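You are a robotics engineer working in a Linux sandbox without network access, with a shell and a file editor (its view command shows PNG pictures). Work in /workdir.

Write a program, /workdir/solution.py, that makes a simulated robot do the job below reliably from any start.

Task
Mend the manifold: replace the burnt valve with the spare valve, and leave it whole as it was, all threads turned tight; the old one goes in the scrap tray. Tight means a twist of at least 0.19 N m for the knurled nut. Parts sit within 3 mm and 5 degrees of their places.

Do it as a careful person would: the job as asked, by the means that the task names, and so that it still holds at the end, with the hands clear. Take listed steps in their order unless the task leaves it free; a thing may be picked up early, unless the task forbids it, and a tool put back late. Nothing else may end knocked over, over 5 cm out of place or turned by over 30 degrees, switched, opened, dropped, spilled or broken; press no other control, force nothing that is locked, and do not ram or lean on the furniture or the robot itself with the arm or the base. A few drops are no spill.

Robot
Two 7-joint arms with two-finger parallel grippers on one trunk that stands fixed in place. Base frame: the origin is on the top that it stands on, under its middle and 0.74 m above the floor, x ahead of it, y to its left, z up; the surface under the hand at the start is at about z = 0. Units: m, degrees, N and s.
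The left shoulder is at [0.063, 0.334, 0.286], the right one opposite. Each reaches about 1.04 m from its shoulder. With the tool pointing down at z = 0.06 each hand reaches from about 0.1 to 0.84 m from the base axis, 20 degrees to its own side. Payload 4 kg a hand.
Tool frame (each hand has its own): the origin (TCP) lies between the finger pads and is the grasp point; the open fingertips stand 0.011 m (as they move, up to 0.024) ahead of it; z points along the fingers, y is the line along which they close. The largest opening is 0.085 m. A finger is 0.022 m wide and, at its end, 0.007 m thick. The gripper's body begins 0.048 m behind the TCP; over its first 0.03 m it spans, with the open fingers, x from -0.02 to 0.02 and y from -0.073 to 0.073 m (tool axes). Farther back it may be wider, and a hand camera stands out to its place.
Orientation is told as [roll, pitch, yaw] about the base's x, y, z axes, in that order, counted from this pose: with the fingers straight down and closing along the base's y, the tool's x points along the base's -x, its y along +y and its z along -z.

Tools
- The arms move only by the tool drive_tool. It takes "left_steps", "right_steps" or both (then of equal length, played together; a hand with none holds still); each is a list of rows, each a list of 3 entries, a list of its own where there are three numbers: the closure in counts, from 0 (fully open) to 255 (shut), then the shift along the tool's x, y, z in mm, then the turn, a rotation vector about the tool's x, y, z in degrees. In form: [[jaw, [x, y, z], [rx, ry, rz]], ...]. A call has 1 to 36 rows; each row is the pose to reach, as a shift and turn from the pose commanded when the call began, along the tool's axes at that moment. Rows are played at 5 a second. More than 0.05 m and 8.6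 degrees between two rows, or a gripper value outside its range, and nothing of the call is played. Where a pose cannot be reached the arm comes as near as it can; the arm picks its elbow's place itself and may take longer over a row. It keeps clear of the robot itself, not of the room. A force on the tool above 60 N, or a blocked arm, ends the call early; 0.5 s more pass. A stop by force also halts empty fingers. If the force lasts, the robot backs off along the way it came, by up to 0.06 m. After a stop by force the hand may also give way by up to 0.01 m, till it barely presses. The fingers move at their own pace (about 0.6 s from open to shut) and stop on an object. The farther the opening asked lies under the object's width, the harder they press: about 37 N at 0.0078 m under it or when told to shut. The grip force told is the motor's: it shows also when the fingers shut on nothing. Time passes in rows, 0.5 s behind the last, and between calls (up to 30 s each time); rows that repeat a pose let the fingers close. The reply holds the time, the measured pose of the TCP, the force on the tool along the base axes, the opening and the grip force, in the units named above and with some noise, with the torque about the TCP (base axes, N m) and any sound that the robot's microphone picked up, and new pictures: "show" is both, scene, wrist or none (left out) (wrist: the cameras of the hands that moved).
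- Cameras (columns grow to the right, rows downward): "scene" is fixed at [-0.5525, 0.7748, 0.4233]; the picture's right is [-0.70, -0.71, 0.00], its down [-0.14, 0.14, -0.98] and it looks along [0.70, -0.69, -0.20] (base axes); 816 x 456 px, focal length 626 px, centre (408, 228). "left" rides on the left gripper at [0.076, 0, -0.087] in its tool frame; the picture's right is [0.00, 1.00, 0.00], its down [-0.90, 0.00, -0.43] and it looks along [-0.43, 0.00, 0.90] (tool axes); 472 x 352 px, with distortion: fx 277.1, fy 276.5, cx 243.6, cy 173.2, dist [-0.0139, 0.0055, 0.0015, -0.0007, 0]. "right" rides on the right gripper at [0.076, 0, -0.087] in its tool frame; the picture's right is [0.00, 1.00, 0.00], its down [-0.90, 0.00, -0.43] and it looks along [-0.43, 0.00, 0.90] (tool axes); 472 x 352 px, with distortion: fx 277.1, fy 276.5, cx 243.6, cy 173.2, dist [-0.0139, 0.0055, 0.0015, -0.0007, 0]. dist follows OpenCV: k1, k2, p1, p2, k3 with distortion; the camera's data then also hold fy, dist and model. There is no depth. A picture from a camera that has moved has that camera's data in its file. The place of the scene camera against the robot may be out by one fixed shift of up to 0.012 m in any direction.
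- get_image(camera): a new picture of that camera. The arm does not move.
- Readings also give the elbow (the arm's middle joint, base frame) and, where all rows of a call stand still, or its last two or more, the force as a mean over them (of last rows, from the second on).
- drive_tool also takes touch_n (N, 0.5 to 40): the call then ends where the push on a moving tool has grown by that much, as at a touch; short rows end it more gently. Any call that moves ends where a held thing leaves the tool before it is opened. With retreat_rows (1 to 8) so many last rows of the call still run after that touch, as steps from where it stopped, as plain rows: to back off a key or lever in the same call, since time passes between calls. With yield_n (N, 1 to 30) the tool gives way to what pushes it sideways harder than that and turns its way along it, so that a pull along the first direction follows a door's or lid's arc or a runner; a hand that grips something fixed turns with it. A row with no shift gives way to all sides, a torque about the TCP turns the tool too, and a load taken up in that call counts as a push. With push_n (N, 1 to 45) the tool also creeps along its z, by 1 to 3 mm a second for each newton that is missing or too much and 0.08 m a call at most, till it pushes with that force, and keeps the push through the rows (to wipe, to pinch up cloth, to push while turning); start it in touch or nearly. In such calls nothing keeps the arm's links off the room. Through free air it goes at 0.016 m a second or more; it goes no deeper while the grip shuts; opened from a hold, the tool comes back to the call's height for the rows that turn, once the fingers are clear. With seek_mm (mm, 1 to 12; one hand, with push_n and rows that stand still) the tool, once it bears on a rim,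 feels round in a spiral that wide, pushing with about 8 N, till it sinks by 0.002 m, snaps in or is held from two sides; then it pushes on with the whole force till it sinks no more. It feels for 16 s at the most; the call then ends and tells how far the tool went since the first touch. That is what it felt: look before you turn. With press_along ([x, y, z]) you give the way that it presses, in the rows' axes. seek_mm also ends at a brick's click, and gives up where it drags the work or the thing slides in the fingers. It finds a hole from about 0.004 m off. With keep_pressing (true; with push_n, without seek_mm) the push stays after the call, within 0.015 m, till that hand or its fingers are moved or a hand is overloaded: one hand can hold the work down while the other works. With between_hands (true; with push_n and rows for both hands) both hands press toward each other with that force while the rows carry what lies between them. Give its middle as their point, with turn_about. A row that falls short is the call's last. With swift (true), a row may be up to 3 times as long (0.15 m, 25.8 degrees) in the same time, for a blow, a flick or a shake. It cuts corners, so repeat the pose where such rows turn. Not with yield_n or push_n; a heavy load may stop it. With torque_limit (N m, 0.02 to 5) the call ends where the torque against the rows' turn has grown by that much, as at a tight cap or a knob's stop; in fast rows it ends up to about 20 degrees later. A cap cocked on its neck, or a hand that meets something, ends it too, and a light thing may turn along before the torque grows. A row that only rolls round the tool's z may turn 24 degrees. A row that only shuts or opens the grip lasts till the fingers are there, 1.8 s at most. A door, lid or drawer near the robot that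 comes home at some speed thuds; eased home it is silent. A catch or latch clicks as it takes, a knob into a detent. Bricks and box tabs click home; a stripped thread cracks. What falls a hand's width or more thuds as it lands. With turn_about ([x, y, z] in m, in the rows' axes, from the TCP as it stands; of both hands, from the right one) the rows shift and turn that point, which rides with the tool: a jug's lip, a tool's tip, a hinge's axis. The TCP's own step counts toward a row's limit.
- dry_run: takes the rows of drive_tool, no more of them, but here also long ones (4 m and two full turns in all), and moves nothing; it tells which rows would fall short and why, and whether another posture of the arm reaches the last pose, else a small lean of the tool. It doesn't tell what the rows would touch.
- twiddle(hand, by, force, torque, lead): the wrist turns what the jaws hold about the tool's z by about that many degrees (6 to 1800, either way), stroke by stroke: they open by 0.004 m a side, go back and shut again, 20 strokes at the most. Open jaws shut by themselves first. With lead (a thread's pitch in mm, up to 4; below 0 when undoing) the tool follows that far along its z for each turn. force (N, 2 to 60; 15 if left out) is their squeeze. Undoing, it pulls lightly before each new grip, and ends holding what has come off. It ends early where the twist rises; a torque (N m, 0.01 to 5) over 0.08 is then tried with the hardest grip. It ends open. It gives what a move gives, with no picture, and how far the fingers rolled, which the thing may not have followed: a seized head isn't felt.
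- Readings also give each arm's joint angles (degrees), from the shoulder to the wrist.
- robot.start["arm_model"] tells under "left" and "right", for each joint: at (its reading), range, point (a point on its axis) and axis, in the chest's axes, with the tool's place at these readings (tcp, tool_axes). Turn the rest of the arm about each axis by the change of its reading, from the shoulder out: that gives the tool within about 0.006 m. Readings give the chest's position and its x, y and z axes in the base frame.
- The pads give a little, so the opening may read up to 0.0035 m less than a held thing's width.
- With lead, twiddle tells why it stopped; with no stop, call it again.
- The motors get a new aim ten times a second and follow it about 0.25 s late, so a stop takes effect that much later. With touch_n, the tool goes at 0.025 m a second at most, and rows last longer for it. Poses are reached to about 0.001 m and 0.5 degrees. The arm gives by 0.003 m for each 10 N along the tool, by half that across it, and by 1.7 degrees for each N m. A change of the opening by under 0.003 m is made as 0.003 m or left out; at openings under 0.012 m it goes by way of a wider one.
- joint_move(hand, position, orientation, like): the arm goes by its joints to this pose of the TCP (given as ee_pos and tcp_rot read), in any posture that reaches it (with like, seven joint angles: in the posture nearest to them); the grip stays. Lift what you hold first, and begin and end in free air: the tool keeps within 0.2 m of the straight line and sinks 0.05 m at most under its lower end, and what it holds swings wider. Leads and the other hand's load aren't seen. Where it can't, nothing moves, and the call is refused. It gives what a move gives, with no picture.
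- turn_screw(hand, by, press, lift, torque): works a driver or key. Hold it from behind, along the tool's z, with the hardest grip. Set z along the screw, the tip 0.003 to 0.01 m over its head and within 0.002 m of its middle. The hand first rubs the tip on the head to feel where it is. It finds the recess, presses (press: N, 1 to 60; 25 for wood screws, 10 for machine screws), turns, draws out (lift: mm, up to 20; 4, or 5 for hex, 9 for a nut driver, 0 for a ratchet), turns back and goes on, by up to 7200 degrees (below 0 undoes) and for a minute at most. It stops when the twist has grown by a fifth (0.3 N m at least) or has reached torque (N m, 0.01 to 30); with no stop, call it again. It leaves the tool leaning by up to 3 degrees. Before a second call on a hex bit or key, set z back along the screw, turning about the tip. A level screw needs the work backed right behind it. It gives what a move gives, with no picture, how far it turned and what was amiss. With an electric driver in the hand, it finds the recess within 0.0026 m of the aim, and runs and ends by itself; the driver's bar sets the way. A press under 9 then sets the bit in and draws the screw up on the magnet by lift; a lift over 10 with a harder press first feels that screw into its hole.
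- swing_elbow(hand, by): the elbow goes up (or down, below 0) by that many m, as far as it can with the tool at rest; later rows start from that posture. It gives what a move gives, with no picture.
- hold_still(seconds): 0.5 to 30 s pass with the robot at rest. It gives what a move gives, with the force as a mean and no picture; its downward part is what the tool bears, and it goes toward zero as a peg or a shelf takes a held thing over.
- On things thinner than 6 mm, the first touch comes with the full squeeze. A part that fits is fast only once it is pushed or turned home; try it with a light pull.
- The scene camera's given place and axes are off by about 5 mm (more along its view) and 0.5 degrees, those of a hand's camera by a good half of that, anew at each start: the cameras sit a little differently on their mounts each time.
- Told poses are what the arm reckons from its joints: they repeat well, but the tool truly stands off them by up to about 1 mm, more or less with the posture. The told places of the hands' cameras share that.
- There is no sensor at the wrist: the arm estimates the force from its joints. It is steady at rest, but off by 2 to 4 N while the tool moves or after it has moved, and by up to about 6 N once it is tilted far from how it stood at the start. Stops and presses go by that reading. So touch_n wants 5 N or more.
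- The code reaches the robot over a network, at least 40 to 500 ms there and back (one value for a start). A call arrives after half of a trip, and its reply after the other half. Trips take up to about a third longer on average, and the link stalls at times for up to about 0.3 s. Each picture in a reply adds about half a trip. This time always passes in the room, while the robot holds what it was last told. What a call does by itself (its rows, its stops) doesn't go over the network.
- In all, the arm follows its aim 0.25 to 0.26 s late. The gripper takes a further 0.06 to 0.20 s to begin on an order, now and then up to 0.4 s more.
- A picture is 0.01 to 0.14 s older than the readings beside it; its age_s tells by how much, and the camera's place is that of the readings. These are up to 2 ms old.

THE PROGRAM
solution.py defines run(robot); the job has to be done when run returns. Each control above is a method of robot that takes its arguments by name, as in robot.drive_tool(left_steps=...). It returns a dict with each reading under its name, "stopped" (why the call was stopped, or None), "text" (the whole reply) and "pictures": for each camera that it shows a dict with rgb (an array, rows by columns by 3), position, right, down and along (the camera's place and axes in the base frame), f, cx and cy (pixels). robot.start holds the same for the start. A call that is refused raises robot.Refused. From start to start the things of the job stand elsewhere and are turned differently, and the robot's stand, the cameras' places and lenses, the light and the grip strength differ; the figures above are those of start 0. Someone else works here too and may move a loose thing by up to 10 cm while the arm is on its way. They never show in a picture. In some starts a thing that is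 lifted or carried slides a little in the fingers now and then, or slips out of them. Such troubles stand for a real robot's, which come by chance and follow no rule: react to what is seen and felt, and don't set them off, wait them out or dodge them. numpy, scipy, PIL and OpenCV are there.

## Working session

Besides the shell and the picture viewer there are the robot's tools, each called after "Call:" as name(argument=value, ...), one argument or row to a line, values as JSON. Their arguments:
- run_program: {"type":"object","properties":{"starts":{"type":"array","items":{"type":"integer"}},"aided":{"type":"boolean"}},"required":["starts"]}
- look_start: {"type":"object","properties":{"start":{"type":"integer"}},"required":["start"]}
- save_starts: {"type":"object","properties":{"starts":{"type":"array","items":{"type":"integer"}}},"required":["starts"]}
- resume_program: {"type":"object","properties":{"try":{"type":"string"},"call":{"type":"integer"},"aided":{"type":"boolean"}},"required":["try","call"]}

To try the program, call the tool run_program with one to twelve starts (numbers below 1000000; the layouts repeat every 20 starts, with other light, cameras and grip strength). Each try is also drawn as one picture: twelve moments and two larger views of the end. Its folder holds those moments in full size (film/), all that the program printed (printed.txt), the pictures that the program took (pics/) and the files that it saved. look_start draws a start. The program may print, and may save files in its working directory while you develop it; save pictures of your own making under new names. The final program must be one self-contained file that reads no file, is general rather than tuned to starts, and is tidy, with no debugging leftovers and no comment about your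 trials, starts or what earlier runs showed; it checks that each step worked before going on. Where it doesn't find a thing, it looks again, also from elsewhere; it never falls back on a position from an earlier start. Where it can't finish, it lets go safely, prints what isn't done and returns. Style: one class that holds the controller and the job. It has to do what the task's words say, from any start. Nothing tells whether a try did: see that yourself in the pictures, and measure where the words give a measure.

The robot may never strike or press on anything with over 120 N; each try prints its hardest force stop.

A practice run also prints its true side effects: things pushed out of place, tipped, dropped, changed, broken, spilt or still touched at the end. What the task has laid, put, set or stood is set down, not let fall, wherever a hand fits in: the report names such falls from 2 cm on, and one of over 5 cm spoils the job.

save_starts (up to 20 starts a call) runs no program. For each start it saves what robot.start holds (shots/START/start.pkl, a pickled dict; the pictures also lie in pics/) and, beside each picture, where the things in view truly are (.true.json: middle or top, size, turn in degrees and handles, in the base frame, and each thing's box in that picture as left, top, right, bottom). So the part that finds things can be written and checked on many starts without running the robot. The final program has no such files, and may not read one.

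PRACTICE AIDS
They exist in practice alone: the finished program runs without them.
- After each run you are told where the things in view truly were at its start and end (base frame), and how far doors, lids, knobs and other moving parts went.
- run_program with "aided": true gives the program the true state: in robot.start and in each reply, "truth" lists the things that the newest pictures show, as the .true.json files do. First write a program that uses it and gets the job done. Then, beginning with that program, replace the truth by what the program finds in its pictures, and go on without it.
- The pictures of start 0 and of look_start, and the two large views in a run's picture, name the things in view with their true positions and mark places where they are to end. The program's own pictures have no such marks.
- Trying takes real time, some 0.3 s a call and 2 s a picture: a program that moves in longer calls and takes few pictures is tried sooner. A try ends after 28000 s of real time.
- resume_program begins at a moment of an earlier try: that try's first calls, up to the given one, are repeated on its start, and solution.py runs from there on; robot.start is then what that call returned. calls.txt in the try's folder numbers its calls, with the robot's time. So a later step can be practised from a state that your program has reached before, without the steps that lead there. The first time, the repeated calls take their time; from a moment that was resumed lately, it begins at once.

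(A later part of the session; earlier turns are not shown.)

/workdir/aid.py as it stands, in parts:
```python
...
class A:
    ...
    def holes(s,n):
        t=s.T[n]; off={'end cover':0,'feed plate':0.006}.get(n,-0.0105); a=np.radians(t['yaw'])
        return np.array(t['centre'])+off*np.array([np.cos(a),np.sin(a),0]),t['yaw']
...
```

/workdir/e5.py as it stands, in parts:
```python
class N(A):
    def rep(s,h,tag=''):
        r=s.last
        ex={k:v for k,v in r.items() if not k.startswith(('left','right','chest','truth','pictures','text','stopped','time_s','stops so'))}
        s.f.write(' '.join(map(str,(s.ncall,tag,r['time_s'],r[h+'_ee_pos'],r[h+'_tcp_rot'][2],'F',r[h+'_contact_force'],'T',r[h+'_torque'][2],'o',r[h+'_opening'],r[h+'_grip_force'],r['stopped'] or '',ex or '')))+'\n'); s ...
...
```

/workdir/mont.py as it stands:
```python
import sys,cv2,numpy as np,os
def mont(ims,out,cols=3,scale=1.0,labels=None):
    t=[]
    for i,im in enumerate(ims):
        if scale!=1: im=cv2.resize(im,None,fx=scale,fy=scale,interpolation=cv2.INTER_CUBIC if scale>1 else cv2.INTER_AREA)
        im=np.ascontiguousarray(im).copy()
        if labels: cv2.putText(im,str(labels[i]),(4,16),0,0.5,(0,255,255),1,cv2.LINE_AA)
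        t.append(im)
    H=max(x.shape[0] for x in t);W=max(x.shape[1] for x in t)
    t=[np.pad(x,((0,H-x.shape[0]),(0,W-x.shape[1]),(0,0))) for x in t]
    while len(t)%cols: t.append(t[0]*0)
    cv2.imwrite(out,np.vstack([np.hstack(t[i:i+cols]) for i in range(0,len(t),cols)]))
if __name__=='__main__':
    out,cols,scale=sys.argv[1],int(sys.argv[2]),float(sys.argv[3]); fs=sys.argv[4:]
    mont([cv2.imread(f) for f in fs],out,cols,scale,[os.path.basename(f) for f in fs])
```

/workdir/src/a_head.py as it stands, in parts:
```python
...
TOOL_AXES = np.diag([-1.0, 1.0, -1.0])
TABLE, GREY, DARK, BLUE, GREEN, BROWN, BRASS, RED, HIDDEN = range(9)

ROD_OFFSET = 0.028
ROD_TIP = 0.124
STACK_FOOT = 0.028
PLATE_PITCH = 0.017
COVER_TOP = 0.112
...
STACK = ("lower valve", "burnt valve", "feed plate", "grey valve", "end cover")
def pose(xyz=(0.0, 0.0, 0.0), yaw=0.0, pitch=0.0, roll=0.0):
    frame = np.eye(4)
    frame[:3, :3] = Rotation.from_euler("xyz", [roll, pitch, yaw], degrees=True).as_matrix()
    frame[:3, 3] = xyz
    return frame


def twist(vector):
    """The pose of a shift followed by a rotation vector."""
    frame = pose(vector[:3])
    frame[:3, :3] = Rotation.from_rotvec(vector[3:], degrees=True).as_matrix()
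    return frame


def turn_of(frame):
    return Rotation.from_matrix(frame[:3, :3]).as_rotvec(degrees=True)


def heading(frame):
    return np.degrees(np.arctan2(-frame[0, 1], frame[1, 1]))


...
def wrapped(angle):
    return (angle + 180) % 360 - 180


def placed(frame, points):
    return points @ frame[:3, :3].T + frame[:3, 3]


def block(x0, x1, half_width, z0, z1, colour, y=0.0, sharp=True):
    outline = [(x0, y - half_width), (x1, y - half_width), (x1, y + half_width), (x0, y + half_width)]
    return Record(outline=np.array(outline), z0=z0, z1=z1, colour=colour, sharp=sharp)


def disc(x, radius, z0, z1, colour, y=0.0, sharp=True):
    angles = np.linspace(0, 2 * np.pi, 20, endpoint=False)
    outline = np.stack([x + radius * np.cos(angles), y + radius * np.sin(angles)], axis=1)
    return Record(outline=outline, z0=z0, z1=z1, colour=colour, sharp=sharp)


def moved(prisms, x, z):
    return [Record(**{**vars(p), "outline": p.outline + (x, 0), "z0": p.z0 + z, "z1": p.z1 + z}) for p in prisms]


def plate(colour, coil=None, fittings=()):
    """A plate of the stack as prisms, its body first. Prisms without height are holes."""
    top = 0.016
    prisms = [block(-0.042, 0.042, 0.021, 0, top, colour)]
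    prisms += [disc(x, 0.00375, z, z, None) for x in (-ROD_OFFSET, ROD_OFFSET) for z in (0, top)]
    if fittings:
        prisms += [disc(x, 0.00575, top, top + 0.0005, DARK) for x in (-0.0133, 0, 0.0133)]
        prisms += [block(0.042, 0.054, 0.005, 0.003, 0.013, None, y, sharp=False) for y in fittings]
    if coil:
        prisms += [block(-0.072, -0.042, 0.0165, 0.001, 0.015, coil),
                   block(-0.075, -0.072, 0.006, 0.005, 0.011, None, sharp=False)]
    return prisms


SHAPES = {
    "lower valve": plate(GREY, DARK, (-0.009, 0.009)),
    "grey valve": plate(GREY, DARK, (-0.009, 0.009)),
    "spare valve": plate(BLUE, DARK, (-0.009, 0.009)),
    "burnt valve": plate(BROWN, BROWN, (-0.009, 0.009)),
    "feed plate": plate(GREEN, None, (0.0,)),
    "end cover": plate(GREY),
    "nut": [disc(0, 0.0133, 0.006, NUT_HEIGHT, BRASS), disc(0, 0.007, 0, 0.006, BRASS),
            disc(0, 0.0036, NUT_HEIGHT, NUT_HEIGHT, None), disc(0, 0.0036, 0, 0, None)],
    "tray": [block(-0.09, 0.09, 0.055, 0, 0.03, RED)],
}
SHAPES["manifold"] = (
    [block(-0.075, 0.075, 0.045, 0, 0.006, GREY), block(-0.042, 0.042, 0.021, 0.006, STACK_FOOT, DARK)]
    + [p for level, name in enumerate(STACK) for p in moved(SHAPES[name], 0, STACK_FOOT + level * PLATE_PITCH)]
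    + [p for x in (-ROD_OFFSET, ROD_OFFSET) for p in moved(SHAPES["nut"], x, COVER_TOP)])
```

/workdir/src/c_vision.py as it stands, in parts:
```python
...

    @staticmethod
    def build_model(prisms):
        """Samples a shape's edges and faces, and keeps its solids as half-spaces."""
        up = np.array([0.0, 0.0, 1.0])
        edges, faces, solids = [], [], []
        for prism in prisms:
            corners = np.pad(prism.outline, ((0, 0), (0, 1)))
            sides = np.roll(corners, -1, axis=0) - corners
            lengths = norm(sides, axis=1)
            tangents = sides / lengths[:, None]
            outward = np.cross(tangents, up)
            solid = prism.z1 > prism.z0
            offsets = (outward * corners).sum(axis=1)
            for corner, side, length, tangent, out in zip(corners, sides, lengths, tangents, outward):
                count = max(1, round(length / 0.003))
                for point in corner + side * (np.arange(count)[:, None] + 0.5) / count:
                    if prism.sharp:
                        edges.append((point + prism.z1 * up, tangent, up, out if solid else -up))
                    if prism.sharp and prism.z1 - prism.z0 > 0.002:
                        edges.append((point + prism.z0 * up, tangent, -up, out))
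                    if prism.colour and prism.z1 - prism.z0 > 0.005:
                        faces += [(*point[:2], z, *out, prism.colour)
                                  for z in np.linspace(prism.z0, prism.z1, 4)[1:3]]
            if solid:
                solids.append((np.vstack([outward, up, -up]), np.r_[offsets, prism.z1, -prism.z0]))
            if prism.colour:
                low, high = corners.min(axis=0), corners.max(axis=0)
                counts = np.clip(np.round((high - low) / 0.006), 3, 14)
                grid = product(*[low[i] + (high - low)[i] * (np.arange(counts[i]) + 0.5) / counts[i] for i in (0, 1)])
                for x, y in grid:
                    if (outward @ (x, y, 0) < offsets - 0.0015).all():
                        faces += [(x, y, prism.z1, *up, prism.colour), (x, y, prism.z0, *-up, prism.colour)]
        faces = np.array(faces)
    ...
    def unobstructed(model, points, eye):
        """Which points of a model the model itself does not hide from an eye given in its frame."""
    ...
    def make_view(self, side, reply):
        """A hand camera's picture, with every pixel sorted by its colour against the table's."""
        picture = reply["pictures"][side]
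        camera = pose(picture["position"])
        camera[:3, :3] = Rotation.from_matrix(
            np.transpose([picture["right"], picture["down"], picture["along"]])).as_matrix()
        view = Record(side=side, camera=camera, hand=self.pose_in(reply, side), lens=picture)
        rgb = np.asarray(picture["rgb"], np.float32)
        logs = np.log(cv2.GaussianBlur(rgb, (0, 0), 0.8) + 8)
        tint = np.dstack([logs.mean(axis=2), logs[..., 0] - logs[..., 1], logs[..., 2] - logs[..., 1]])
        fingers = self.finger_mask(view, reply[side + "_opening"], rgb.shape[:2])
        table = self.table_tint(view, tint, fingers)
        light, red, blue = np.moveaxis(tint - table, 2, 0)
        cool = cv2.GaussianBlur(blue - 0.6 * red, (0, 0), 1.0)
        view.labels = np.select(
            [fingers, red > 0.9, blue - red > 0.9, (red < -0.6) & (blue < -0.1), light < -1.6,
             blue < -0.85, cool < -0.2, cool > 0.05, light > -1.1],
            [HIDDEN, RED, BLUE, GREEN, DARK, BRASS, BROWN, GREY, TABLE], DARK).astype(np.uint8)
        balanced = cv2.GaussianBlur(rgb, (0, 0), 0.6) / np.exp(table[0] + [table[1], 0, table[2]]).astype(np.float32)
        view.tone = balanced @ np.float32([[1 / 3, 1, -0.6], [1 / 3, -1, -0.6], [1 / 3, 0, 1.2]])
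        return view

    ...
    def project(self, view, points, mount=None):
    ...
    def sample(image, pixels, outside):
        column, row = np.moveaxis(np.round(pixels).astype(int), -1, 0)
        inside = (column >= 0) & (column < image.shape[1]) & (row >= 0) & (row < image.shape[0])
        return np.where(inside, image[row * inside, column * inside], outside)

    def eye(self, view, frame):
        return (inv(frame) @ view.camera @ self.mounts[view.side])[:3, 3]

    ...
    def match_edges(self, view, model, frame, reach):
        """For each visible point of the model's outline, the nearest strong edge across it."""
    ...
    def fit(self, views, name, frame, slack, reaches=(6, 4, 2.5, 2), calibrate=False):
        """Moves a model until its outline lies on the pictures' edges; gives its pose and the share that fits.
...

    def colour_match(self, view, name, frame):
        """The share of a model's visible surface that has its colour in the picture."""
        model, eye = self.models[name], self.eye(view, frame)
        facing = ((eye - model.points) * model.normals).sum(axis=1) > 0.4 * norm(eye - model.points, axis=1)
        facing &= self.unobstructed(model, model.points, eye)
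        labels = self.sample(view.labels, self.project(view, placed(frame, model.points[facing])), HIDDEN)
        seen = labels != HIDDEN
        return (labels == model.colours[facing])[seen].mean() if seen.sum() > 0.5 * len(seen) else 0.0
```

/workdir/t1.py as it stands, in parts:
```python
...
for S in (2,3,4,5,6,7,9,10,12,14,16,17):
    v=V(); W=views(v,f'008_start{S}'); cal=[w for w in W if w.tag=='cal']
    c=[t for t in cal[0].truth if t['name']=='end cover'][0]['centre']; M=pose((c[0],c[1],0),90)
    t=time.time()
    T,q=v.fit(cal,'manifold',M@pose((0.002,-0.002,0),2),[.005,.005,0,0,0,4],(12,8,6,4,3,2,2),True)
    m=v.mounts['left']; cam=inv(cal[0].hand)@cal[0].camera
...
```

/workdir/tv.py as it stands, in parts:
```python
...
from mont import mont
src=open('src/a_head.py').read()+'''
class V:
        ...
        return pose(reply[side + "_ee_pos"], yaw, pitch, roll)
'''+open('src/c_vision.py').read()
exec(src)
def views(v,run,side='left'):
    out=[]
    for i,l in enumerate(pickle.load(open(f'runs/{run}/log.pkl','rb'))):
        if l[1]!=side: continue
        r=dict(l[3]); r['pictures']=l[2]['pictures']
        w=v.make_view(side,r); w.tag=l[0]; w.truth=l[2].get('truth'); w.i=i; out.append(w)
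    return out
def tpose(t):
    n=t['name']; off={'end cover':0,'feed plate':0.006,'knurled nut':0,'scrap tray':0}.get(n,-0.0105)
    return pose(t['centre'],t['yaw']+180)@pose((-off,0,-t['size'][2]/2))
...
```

View /workdir/v/a.png

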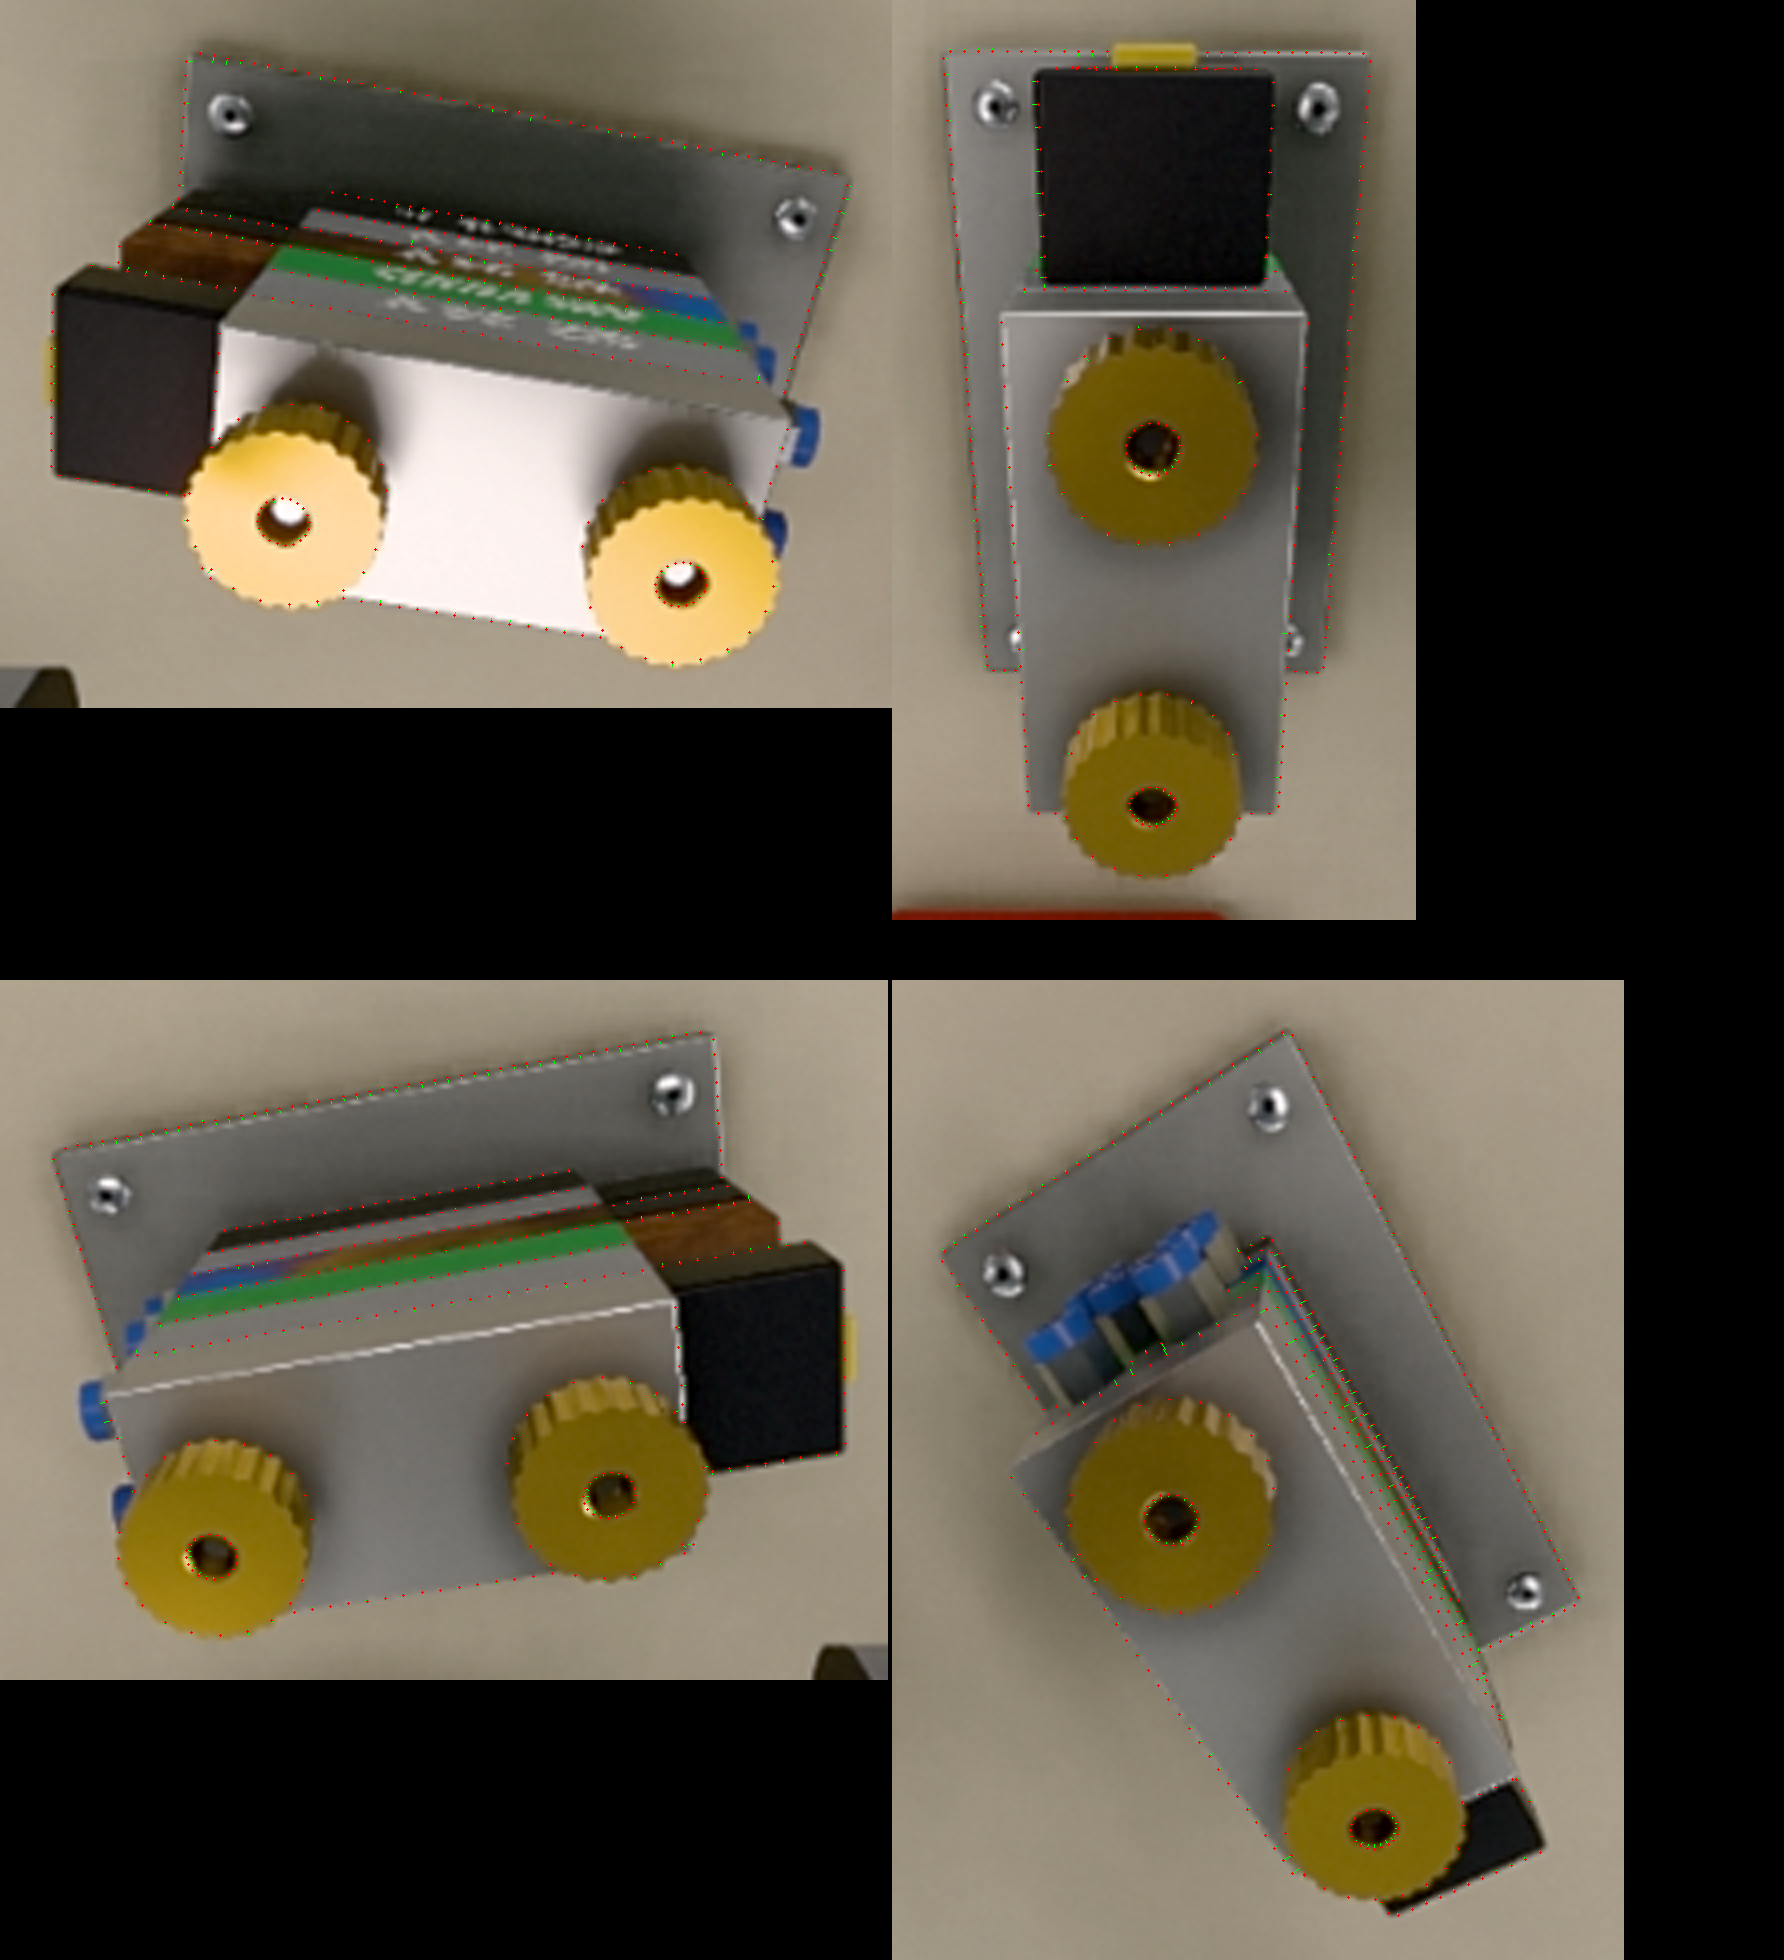

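View /workdir/v/b.png

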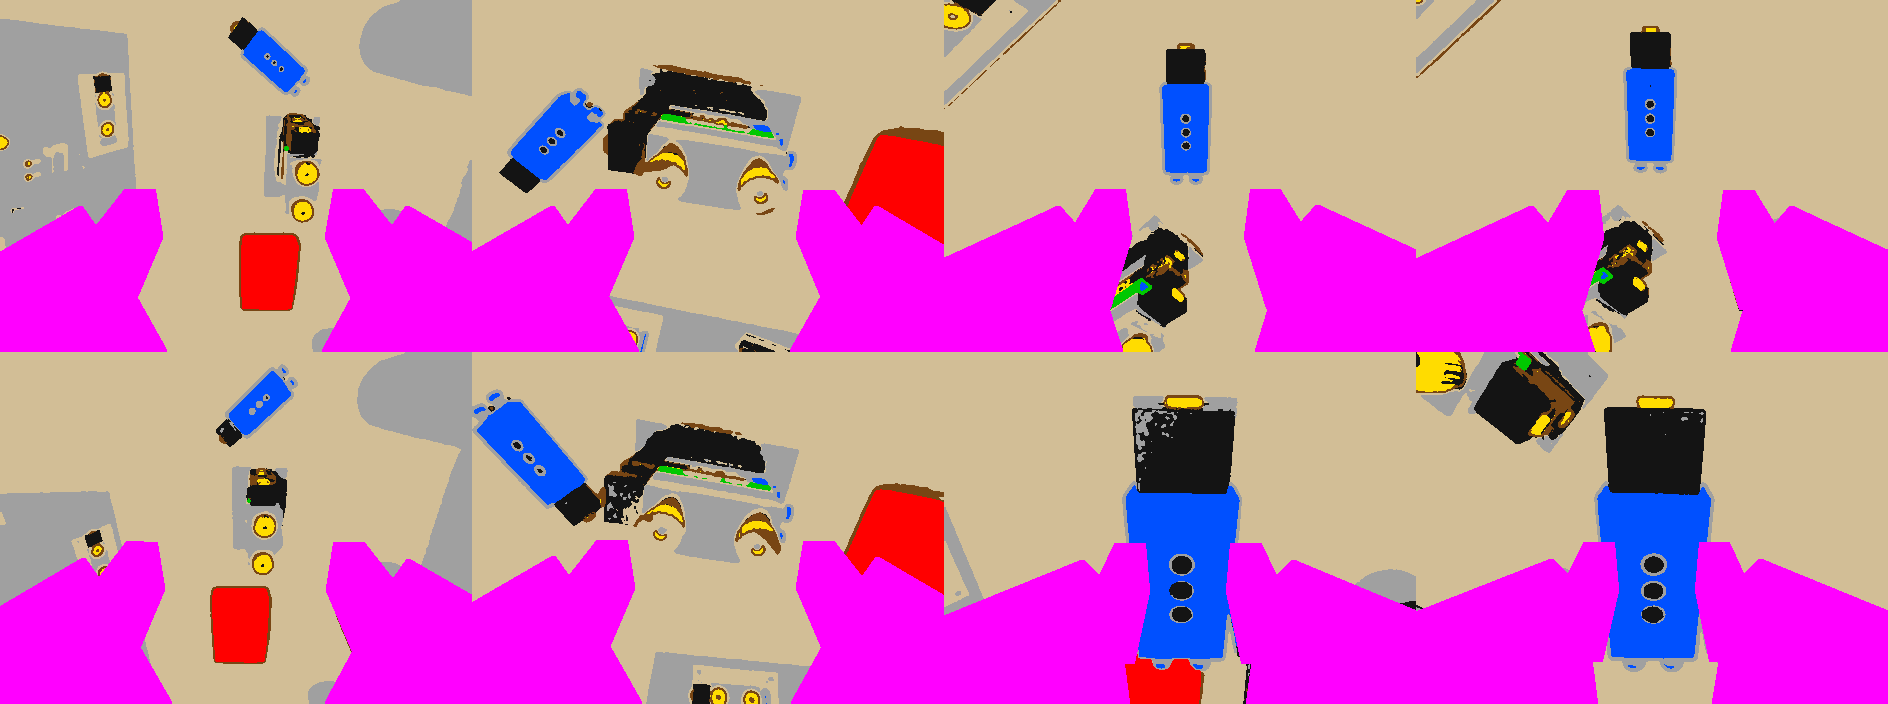

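```bash
cd /workdir; cat > t2.py <<'EOF'
exec(open('tv.py').read())
from scipy.spatial import cKDTree
G0=dict(bx=.075,by=.045,bz=.006,px=.042,py=.021,top=.016,hole=.00375,gr=.00575,gp=.0133,gz=.0005,cl=.072,cw=.0165,c0=.001,c1=.015,nr=.0133,n0=.006,n1=.017,bore=.0036,ctop=.016,cx=.042,cy=.021,pitch=.017,rod=.028)
def shapes(g):
    g=Record(**g)
    def pl(colour,coil=None,fit=()):
        top=g.top if fit else g.ctop; px,py=(g.px,g.py) if fit else (g.cx,g.cy)
        P=[block(-px,px,py,0,top,colour)]+[disc(x,g.hole,z,z,None) for x in(-g.rod,g.rod) for z in(0,top)]
        if fit: P+=[disc(x,g.gr,top,top+g.gz,DARK) for x in(-g.gp,0,g.gp)]+[block(0.042,0.054,0.005,0.003,0.013,None,y,sharp=False) for y in fit]
        if coil: P+=[block(-g.cl,-px,g.cw,g.c0,g.c1,coil),block(-0.075,-0.072,0.006,0.005,0.011,None,sharp=False)]
        return P
    S={n:pl(GREY,DARK,(-.009,.009)) for n in STACK+('spare valve',)}; S['feed plate']=pl(GREEN,None,(0,)); S['end cover']=pl(GREY)
    S['nut']=[disc(0,g.nr,g.n0,g.n1,BRASS),disc(0,0.007,0,0.006,BRASS),disc(0,g.bore,g.n1,g.n1,None)]
    S['manifold']=[block(-g.bx,g.bx,g.by,0,g.bz,GREY),block(-0.042,0.042,0.021,0.006,STACK_FOOT,DARK,sharp=False)]+[p for l,n in enumerate(STACK) for p in moved(S[n],0,STACK_FOOT+l*g.pitch)]+[p for x in(-g.rod,g.rod) for p in moved(S['nut'],x,STACK_FOOT+4*g.pitch+g.ctop)]
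    return {n:S[n] for n in('manifold','spare valve')}
data=[]
for S in (2,3,4,5,6,7,9,12,14,17):
    v=V(); W=views(v,f'008_start{S}'); cal=[w for w in W if w.tag=='cal']
    c=[t for t in cal[0].truth if t['name']=='end cover'][0]['centre']
    sp=[w for w in W if w.tag in('near spare valve','see spare valve','lift spare valve')][:6]
    data.append(Record(v=v,cal=cal,M=pose((c[0],c[1],0),90),sp=sp,S=S))
g=dict(G0); keys=[k for k in g if k not in('rod',)]
for it in range(3):
    mods={n:V.build_model(p) for n,p in shapes(g).items()}
    D={n:np.stack([(V.build_model(shapes({**g,k:g[k]+1e-6})[n]).edges[:,0]-mods[n].edges[:,0])/1e-6 for k in keys],-1) for n in mods}
    tree={n:cKDTree(mods[n].edges[:,0]) for n in mods}
    H=np.diag([1/(0.0002 if k=='pitch' else 0.002)**2 for k in keys]); b=-H@np.array([g[k]-G0[k] for k in keys]); rep=[]
    for d in data:
        v=d.v; v.models=mods; v.mounts['left']=np.eye(4)
        T,q=v.fit(d.cal,'manifold',d.M,[.005,.005,0,0,0,4],(10,6,4,3,2,2),True)
        cam=inv(d.cal[0].hand)@d.cal[0].camera; m=v.mounts['left']; rep.append(np.r_[cam[:3,:3]@m[:3,3]*1000,turn_of(m),q])
        groups=[('manifold',d.cal,T,[.005,.005,0,0,0,4])]
        for w in d.sp:
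            t=tpose([t for t in w.truth if t['name']=='spare valve'][0]); held='lift' in w.tag
            if not held: t[2,3]=0
            sl=[.003,.003,.003*held,0,3*held,2]
            groups.append(('spare valve',[w],v.fit([w],'spare valve',t,sl)[0],sl))
        rows=[];n=len(keys)+6+6*len(groups)
        prior=np.r_[np.zeros(len(keys)),1/np.repeat([.004,.5],3)**2,np.concatenate([1/np.maximum(x[3],1e-7)**2 for x in groups])]
        A=np.diag(prior);bb=np.zeros(n)
        for gi,(name,ws,T,sl) in enumerate(groups):
            for w in ws:
                mm=v.match_edges(w,mods[name],T,2); idx=tree[name].query(mm.points)[1]
                f=lambda P,T,s:((v.project(w,placed(T,P),s)-mm.targets)*mm.across).sum(1)
                e=f(mm.points,T,m); J=np.zeros((len(e),n))
                for k in range(len(keys)): J[:,k]=(f(mm.points+1e-5*D[name][idx,:,k],T,m)-e)/1e-5
                for k in range(6):
                    x=np.zeros(6);x[k]=1e-5
                    J[:,len(keys)+k]=(f(mm.points,T,m@twist(x))-e)/1e-5; J[:,len(keys)+6+6*gi+k]=(f(mm.points,T@twist(x),m)-e)/1e-5
                wt=mm.weights/(1+(e/0.7)**2)/0.7**2
                A+=J.T@(J*wt[:,None]); bb-=J.T@(wt*e)
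        k=len(keys); X=np.linalg.solve(A[k:,k:],np.c_[A[k:,:k],bb[k:]])
        H+=A[:k,:k]-A[:k,k:]@X[:,:k]; b+=bb[:k]-A[:k,k:]@X[:,k]
    dx=np.linalg.solve(H,b)
    for k,x in zip(keys,dx): g[k]+=x*1.3
    print(np.round(np.mean(rep,0),2),np.round(np.std(rep,0),2)); print({k:round(float(x)*1000,2) for k,x in g.items()})
EOF
time python3 t2.py
```

```text
[ 1.29  0.22 -1.35  0.33 -0.02  0.03  0.84] [1.7  1.58 3.72 0.21 0.24 0.14 0.04]
{'bx': 74.57, 'by': 44.47, 'bz': 6.55, 'px': 42.04, 'py': 21.01, 'top': 15.82, 'hole': 3.49, 'gr': 5.53, 'gp': 13.14, 'gz': 0.87, 'cl': 71.71, 'cw': 16.88, 'c0': -0.01, 'c1': 13.95, 'nr': 13.37, 'n0': 6.96, 'n1': 17.51, 'bore': 3.31, 'ctop': 14.47, 'cx': 42.27, 'cy': 21.05, 'pitch': 16.98, 'rod': 28.0}
[ 1.53  0.39 -2.86  0.32 -0.08  0.03  0.89] [1.77 1.64 3.61 0.21 0.24 0.18 0.03]
{'bx': 74.26, 'by': 44.14, 'bz': 7.73, 'px': 42.02, 'py': 20.96, 'top': 15.73, 'hole': 3.49, 'gr': 5.51, 'gp': 13.13, 'gz': 0.89, 'cl': 71.67, 'cw': 16.84, 'c0': -0.02, 'c1': 13.94, 'nr': 13.41, 'n0': 7.16, 'n1': 17.52, 'bore': 3.25, 'ctop': 14.43, 'cx': 42.42, 'cy': 21.08, 'pitch': 16.92, 'rod': 28.0}
[ 1.36  0.42 -3.23  0.24 -0.09  0.    0.89] [1.82 1.69 3.58 0.2  0.25 0.2  0.03]
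{'bx': 74.14, 'by': 44.02, 'bz': 8.28, 'px': 42.02, 'py': 20.96, 'top': 15.69, 'hole': 3.48, 'gr': 5.51, 'gp': 13.13, 'gz': 0.9, 'cl': 71.67, 'cw': 16.83, 'c0': -0.02, 'c1': 13.93, 'nr': 13.43, 'n0': 7.24, 'n1': 17.56, 'bore': 3.24, 'ctop': 14.39, 'cx': 42.51, 'cy': 21.11, 'pitch': 16.89, 'rod': 28.0}
real	0m36.204s
user	0m56.266s
sys	0m0.335s
```

```bash
cd /workdir; python3 - <<'EOF'
s=open('src/a_head.py').read()
i=s.index('def plate(')
s=s[:i]+'''def plate(colour, coil=None, fittings=()):
    """A plate of the stack as prisms, its body first. Prisms without height are holes."""
    top = 0.0158
    prisms = [block(-0.042, 0.042, 0.021, 0, top, colour)]
    prisms += [disc(x, 0.0035, z, z, None) for x in (-ROD_OFFSET, ROD_OFFSET) for z in (0, top)]
    if fittings:
        prisms += [disc(x, 0.0055, top, top + 0.0009, DARK) for x in (-0.01315, 0, 0.01315)]
        prisms += [block(0.042, 0.054, 0.005, 0.003, 0.013, MIXED, y, sharp=False) for y in fittings]
    if coil:
        prisms += [block(-0.0717, -0.042, 0.0168, 0, 0.014, coil),
                   block(-0.075, -0.0717, 0.006, 0.005, 0.011, None, sharp=False)]
    return prisms


TWO_FITTINGS = (-0.009, 0.009)
SHAPES = {
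    "lower valve": plate(GREY, DARK, TWO_FITTINGS),
    "grey valve": plate(GREY, DARK, TWO_FITTINGS),
    "spare valve": plate(BLUE, DARK, TWO_FITTINGS),
    "burnt valve": plate(MIXED, BROWN, TWO_FITTINGS),
    "feed plate": plate(GREEN, None, (0.0,)),
    "end cover": plate(GREY),
    "nut": [disc(0, 0.0134, 0.0068, 0.0172, BRASS), disc(0, 0.007, 0, 0.0068, BRASS),
            disc(0, 0.0033, 0.0172, 0.0172, None), disc(0, 0.0033, 0, 0, None)],
    "scrap tray": [block(-0.09, 0.09, 0.055, 0, 0.03, RED)],
}
SHAPES["manifold"] = (
    [block(-0.0748, 0.0748, 0.0447, 0, 0.006, GREY), block(-0.042, 0.042, 0.021, 0.006, STACK_FOOT, DARK)]
    + [p for level, name in enumerate(STACK) for p in moved(SHAPES[name], 0, STACK_FOOT + level * PLATE_PITCH)]
    + [p for x in (-ROD_OFFSET, ROD_OFFSET) for p in moved(SHAPES["nut"], x, COVER_TOP)])
'''
s=s.replace("TABLE, GREY, DARK, BLUE, GREEN, BROWN, BRASS, RED, HIDDEN = range(9)","TABLE, GREY, DARK, BLUE, GREEN, BROWN, BRASS, RED, HIDDEN, MIXED = range(10)")
open('src/a_head.py','w').write(s)
s=open('src/c_vision.py').read()
s=s.replace('''            [fingers, red > 0.9, blue - red > 0.9, (red < -0.6) & (blue < -0.1), light < -1.6,
             blue < -0.85, cool < -0.2, cool > 0.05, light > -1.1],
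            [HIDDEN, RED, BLUE, GREEN, DARK, BRASS, BROWN, GREY, TABLE], DARK).astype(np.uint8)''','''            [fingers, red > 0.9, blue - red > 0.9, (red < -0.6) & (blue < -0.1), (blue < -0.9) & (light > -1.7),
             light < -1.45, cool > 0.05, glare, cool < -0.2, light > -1.0],
            [HIDDEN, RED, BLUE, GREEN, BRASS, DARK, GREY, BRASS, BROWN, TABLE], DARK).astype(np.uint8)''')
s=s.replace('''        view.labels = np.select(''','''        glare = (rgb[..., 0] > 228) & (light > 0.15)
        view.labels = np.select(''')
i=s.index('    def colour_match')
s=s[:i]+'''    @staticmethod
    def agreement(labels, colours):
        """How well sampled labels (..., points) bear out the colours expected there, from 0 to 1."""
        alike = np.where(colours == MIXED, (labels != TABLE) & (labels != RED), labels == colours)
        alike = np.where(labels == HIDDEN, 0.4, alike)
        weights = 1 / np.sqrt(np.bincount(colours)[colours])
        return alike @ (weights / weights.sum())

    def colour_match(self, view, name, frame):
        """How well the picture bears out the colours of a model's visible surface."""
        model, eye = self.models[name], self.eye(view, frame)
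        facing = ((eye - model.points) * model.normals).sum(axis=1) > 0.5 * norm(eye - model.points, axis=1)
        facing &= self.unobstructed(model, model.points, eye)
        labels = self.sample(view.labels, self.project(view, placed(frame, model.points[facing])), HIDDEN)
        seen = labels != HIDDEN
        if seen.sum() <= 0.5 * len(seen):
            return 0.0
        return self.agreement(labels[seen], model.colours[facing][seen])

    def scan(self, view, labels, name, rest, places):
        """Tries a model, lying as in rest, at all the places and headings; gives the best few poses and scores."""
        model = self.models[name]
        on_top = (model.normals @ rest[2, :3] > 0.7) & self.unobstructed(model, model.points, 9 * rest[2, :3])
        points, colours = placed(rest, model.points[on_top]), model.colours[on_top]
        main = np.bincount(colours).argmax()
        middle = points[colours == main].mean(axis=0)
        under = self.sample(labels, self.project(view, places + (0, 0, middle[2])), HIDDEN)
        wanted = BRASS if name == "manifold" else BROWN if main == MIXED else main
        near = placed(pose((0, 0, points[:, 2].max())), places)
        seeds = places[self.sample(labels, self.project(view, near), HIDDEN) == wanted]
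        return seeds
'''
open('src/c_vision.py','w').write(s)
EOF
echo
```

```text
(no output)
```

```bash
cd /workdir; python3 - <<'EOF'
s=open('src/a_head.py').read()
s=s.replace('''
ROD_OFFSET =''','''LIKENESS = np.array([  # rows: the colour expected; columns: the label seen
    [1.0, 0.1, 0.2, 0.0, 0.0, 0.5, 0.0, 0.7, 0.6],
    [0.0, 1.0, 0.3, 0.0, 0.0, 0.0, 0.0, 0.0, 0.4],
    [0.0, 0.3, 1.0, 0.1, 0.1, 0.3, 0.0, 0.0, 0.4],
    [0.0, 0.0, 0.2, 1.0, 0.0, 0.0, 0.0, 0.0, 0.4],
    [0.0, 0.0, 0.2, 0.0, 1.0, 0.0, 0.0, 0.0, 0.4],
    [0.0, 0.0, 0.4, 0.0, 0.0, 1.0, 0.7, 0.2, 0.4],
    [0.0, 0.0, 0.1, 0.0, 0.0, 0.5, 1.0, 0.0, 0.4],
    [0.0, 0.0, 0.1, 0.0, 0.0, 0.2, 0.0, 1.0, 0.4],
    [0.0, 0.0, 0.0, 0.0, 0.0, 0.0, 0.0, 0.0, 0.0],
    [0.0, 0.9, 0.9, 1.0, 0.3, 1.0, 0.9, 0.1, 0.4]])

ROD_OFFSET =''',1)
open('src/a_head.py','w').write(s)
s=open('src/c_vision.py').read()
i=s.index('    @staticmethod\n    def agreement')
s=s[:i]+'''    @staticmethod
    def agreement(labels, colours):
        """How well sampled labels (..., points) bear out the colours expected there, from 0 to 1."""
        weights = 1 / np.sqrt(np.bincount(colours)[colours])
        return LIKENESS[colours, labels] @ (weights / weights.sum())

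    def colour_match(self, view, name, frame):
        """How well the picture bears out the colours of a model's visible surface."""
        model, eye = self.models[name], self.eye(view, frame)
        facing = ((eye - model.points) * model.normals).sum(axis=1) > 0.5 * norm(eye - model.points, axis=1)
        facing &= self.unobstructed(model, model.points, eye)
        labels = self.sample(view.labels, self.project(view, placed(frame, model.points[facing])), HIDDEN)
        seen = labels != HIDDEN
        if seen.sum() <= 0.5 * len(seen):
            return 0.0
        return self.agreement(labels[seen], model.colours[facing][seen])

    def scan(self, view, labels, name, rest, places):
        """Tries a model, lying as in rest, at every place and heading; gives the few poses whose colours fit best."""
        model = self.models[name]
        on_top = (model.normals @ rest[2, :3] > 0.7) & self.unobstructed(model, model.points, 9 * rest[2, :3])
        points, colours = placed(rest, model.points[on_top]), model.colours[on_top]
        corners = placed(rest, model.corners)
        low, high = corners.min(axis=0) - 0.01, corners.max(axis=0) + 0.01
        rim = [(x, y, 0.006) for x, y in product(*np.linspace(low[:2], high[:2], 8).T)
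               if x in (low[0], high[0]) or y in (low[1], high[1])]
        common = np.flatnonzero(np.bincount(colours) > 0.15 * len(colours))
        core = np.array(list(product((-0.005, 0.005), (-0.005, 0.005), [points[:, 2].max()])))
        middles = self.sample(labels, self.project(view, places[:, None] + core), HIDDEN)
        places = places[LIKENESS[common].max(axis=0)[middles].mean(axis=1) > 0.6]
        if not len(places):
            return []
        stride = 1 + len(points) // 120
        points, colours = np.vstack([points[::stride], rim]), np.r_[colours[::stride], [TABLE] * len(rim)]
        yaws = np.arange(0, 1 if name == "nut" and abs(rest[2, 2]) > 0.9 else 360, 10)
        scores = np.array([self.agreement(self.sample(
            labels, self.project(view, places[:, None] + placed(pose(yaw=yaw), points)), HIDDEN), colours)
            for yaw in yaws])
        best = []
        while len(best) < 3 and scores.max() > 0.6:
            turn, place = np.unravel_index(scores.argmax(), scores.shape)
            best.append(pose(places[place], yaws[turn]) @ rest)
            scores[np.ix_(np.abs(wrapped(yaws - yaws[turn])) < 45, norm(places - places[place], axis=1) < 0.02)] = 0
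        return best

    def refine(self, view, name, frame, slack):
        """Fits a pose that is within about 6 mm; gives it with how well edges and colours bear it out."""
        reach = np.clip(0.006 * view.lens["f"] / norm(self.eye(view, frame)), 4, 14)
        frame, edges = self.fit([view], name, frame, slack, (reach, 0.6 * reach, max(2, 0.3 * reach), 2))
        return Record(frame=frame, edges=edges, colours=self.colour_match(view, name, frame))
'''
open('src/c_vision.py','w').write(s)
EOF
cat > t3.py <<'EOF'
exec(open('tv.py').read())
import collections
NM={'knurled nut':'nut'}
R=collections.defaultdict(list); ims=[]
grid=np.array(list(product(np.arange(0.07,0.56,0.005),np.arange(-0.6,0.4,0.005),[0.])))
for run in sys.argv[1:]:
    v=V(); W=views(v,run); cal=[w for w in W if w.tag=='cal']
    c=[t for t in cal[0].truth if t['name']=='end cover'][0]['centre']; M=pose((c[0],c[1],0),90)
    for w in W[:2]:
        t0=time.time()
        for n in('manifold','scrap tray','spare valve'):
            out=[v.refine(w,n,f,[.006,.006,0,0,0,8]) for f in v.scan(w,w.labels,n,np.eye(4),grid)]
            print(run,w.i,n,[(np.round(o.frame[:2,3],3).tolist(),round(heading(o.frame)),round(float(o.edges),2),round(float(o.colours),2)) for o in out],round(time.time()-t0,1)) if (len(sys.argv)<5) else 0
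    T,q=v.fit(cal,'manifold',M,[.005,.005,0,0,0,4],(12,8,6,4,3,2,2),True)
    for w in W[2:]:
        for t in w.truth:
            n=NM.get(t['name'],t['name'])
            if n not in SHAPES or 'centre' not in t or t['tilt']>8 or n=='scrap tray': continue
            Tt=tpose(t); held=norm(np.array(t['centre'])-w.hand[:3,3])<0.03 and w.tag.split()[0] in('lift','carry','side','above')
            if held:
                g=w.hand@pose((0.001,0,-0.027))
                o=v.refine(w,n,g,[.004,.0005,.004,0.3,5,0.5]); h=inv(w.hand)@o.frame
                R['held',n].append(np.r_[(inv(w.hand)[:3,:3]@(o.frame-Tt)[:3,3])*1000,turn_of(h)[1],h[1,3]*1000,o.edges,o.colours])
            elif Tt[2,3]<0.003 and w.tag.split()[0] in('see','near','left') and norm(Tt[:2,3]-w.hand[:2,3])<0.03:
                pl=grid[norm(grid-Tt[:3,3],axis=1)<0.05]
                out=[v.refine(w,n,f,[.006,.006,0,0,0,8*(n!='nut')]) for f in v.scan(w,w.labels,n,np.eye(4),pl)]
                if not out: print('MISS',run,w.i,n); continue
                o=max(out,key=lambda o:o.edges+o.colours)
                R[w.tag.split()[0],n].append(np.r_[(inv(w.hand)[:3,:3]@(o.frame-Tt)[:3,3])*1000,wrapped(heading(o.frame)-heading(Tt))*(n!='nut'),0,o.edges,o.colours])
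np.set_printoptions(suppress=True,precision=2,linewidth=200)
for k,d in sorted(R.items()): print(k,len(d),'mean',np.mean(d,0),'sd',np.std(d,0)[:5],'min',np.min(d,0)[5:])
EOF
python3 t3.py 007_start1 008_start6 008_start9;  python3 t3.py 008_start{2,3,4,5,7,12,14,17} 009_start1 2>&1 | tail -7
```

```text
007_start1 2 manifold [([0.239, -0.05], 90, 0.8, 0.94), ([0.239, -0.05], -90, 0.75, 0.74), ([0.518, 0.069], 30, 0.24, 0.45)] 0.9
007_start1 2 scrap tray [([0.269, 0.186], 90, 0.72, 0.99), ([0.269, 0.202], -90, 0.77, 0.94), ([0.269, 0.177], -90, 0.66, 0.93)] 1.1
007_start1 2 spare valve [] 1.2
007_start1 3 manifold [([0.24, -0.108], 91, 0.4, 0.53), ([0.53, -0.095], -78, 0.19, 0.64), ([0.52, -0.117], -88, 0.19, 0.56)] 0.6
007_start1 3 scrap tray [([0.269, 0.181], 90, 0.7, 0.73), ([0.269, 0.181], -90, 0.7, 0.73), ([0.269, 0.157], -90, 0.64, 0.64)] 0.8
007_start1 3 spare valve [([0.221, -0.27], -173, 0.97, 0.9), ([0.221, -0.27], 6, 0.82, 0.73), ([0.237, -0.268], -173, 0.45, 0.72)] 1.0
008_start6 2 manifold [([0.237, -0.1], 89, 0.81, 0.95), ([0.255, -0.096], 119, 0.24, 0.74), ([0.422, 0.087], -77, 0.29, 0.64)] 0.9
008_start6 2 scrap tray [([0.269, 0.153], -90, 0.96, 1.0), ([0.269, 0.153], 90, 0.96, 1.0), ([0.269, 0.165], -90, 0.74, 0.93)] 1.2
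008_start6 2 spare valve [] 1.2
008_start6 3 manifold [([0.239, -0.098], 90, 0.79, 0.85), ([0.239, -0.098], -90, 0.79, 0.8), ([0.532, -0.191], 18, 0.18, 0.53)] 0.9
008_start6 3 scrap tray [([0.27, 0.159], 90, 0.97, 0.97), ([0.27, 0.159], -90, 0.97, 0.97), ([0.269, 0.138], -90, 0.68, 0.75)] 1.2
008_start6 3 spare valve [([0.194, -0.265], -31, 0.91, 0.85), ([0.195, -0.266], 149, 0.75, 0.71), ([0.177, -0.255], -31, 0.44, 0.69)] 1.3
008_start9 2 manifold [([0.552, 0.056], -164, 0.35, 0.65), ([0.52, 0.046], 16, 0.28, 0.44), ([0.541, 0.055], 10, 0.18, 0.43)] 0.7
008_start9 2 scrap tray [([0.221, 0.104], 90, 0.78, 1.0), ([0.221, 0.104], -90, 0.78, 1.0), ([0.213, 0.082], 90, 0.44, 0.86)] 0.9
008_start9 2 spare valve [] 1.0
008_start9 3 manifold [([0.191, -0.149], 90, 0.84, 0.79), ([0.191, -0.149], -90, 0.79, 0.64), ([0.504, -0.295], -20, 0.13, 0.47)] 0.8
008_start9 3 scrap tray [([0.221, 0.104], 90, 0.97, 0.99), ([0.221, 0.104], -90, 0.97, 0.99), ([0.221, 0.07], -90, 0.66, 0.67)] 1.1
008_start9 3 spare valve [([0.227, -0.299], 141, 1.0, 0.92), ([0.227, -0.299], -39, 0.84, 0.73), ([0.246, -0.314], 141, 0.44, 0.62)] 1.2
('held', 'end cover') 5 mean [ 2.98 -0.54 -1.43  1.   -0.4   0.78  1.  ] sd [2.11 0.38 0.99 1.54 0.19] min [0.55 1.  ]
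('held', 'feed plate') 5 mean [ 0.2  -0.26  1.23  0.42 -0.3   0.98  0.55] sd [0.21 0.26 0.2  0.06 0.17] min [0.96 0.45]
('held', 'grey valve') 5 mean [ 0.31 -0.46  1.52  0.62 -0.33  0.99  0.98] sd [0.29 0.11 0.25 0.18 0.29] min [0.99 0.96]
('held', 'nut') 5 mean [ 0.73 -0.   -0.49 -1.55  0.02  0.89  0.8 ] sd [0.31 0.45 0.26 0.58 0.44] min [0.88 0.  ]
('held', 'spare valve') 33 mean [ 0.78 -0.12  1.21  0.29 -0.25  0.99  0.96] sd [0.49 0.37 0.37 0.12 0.32] min [0.95 0.9 ]
('left', 'end cover') 1 mean [ 0.19 -0.32  0.   -0.06  0.    0.99  1.  ] sd [0. 0. 0. 0. 0.] min [0.99 1.  ]
('left', 'grey valve') 1 mean [ 0.62 -0.7  -0.5  -0.22  0.    0.97  0.98] sd [0. 0. 0. 0. 0.] min [0.97 0.98]
('left', 'nut') 3 mean [-15.04   2.21  -0.47   0.     0.     0.73   0.81] sd [20.79  3.92  0.04  0.    0.  ] min [0.2  0.44]
('near', 'end cover') 1 mean [ 0.29 -0.33 -0.   -0.32  0.    0.98  1.  ] sd [0. 0. 0. 0. 0.] min [0.98 1.  ]
('near', 'grey valve') 1 mean [ 0.73 -0.56 -0.5  -0.19  0.    0.98  0.99] sd [0. 0. 0. 0. 0.] min [0.98 0.99]
('near', 'nut') 2 mean [-24.15   2.74  -0.42   0.     0.     0.56   0.78] sd [24.17  3.5   0.08  0.    0.  ] min [0.12 0.56]
('near', 'spare valve') 12 mean [ 1.13 -0.17 -0.5  -0.11  0.    0.99  0.97] sd [0.64 0.26 0.   0.32 0.  ] min [0.96 0.92]
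('see', 'end cover') 3 mean [-0.61 -0.62  0.   -0.18  0.    0.95  1.  ] sd [0.18 0.06 0.   0.18 0.  ] min [0.9 1. ]
('see', 'grey valve') 1 mean [-0.85 -0.86 -0.5  -0.13  0.    0.99  0.97] sd [0. 0. 0. 0. 0.] min [0.99 0.97]
('see', 'nut') 2 mean [-23.93  -3.24  -0.46   0.     0.     0.61   0.84] sd [23.12  2.36  0.04  0.    0.  ] min [0.33 0.69]
('see', 'spare valve') 24 mean [-0.3  -0.3  -0.5  -0.06  0.    0.99  0.93] sd [0.88 0.42 0.   0.3  0.  ] min [0.96 0.89]
Traceback (most recent call last):
  File "/workdir/t3.py", line 8, in <module>
    c=[t for t in cal[0].truth if t['name']=='end cover'][0]['centre']; M=pose((c[0],c[1],0),90)
                  ~~~^^^
IndexError: list index out of range
```

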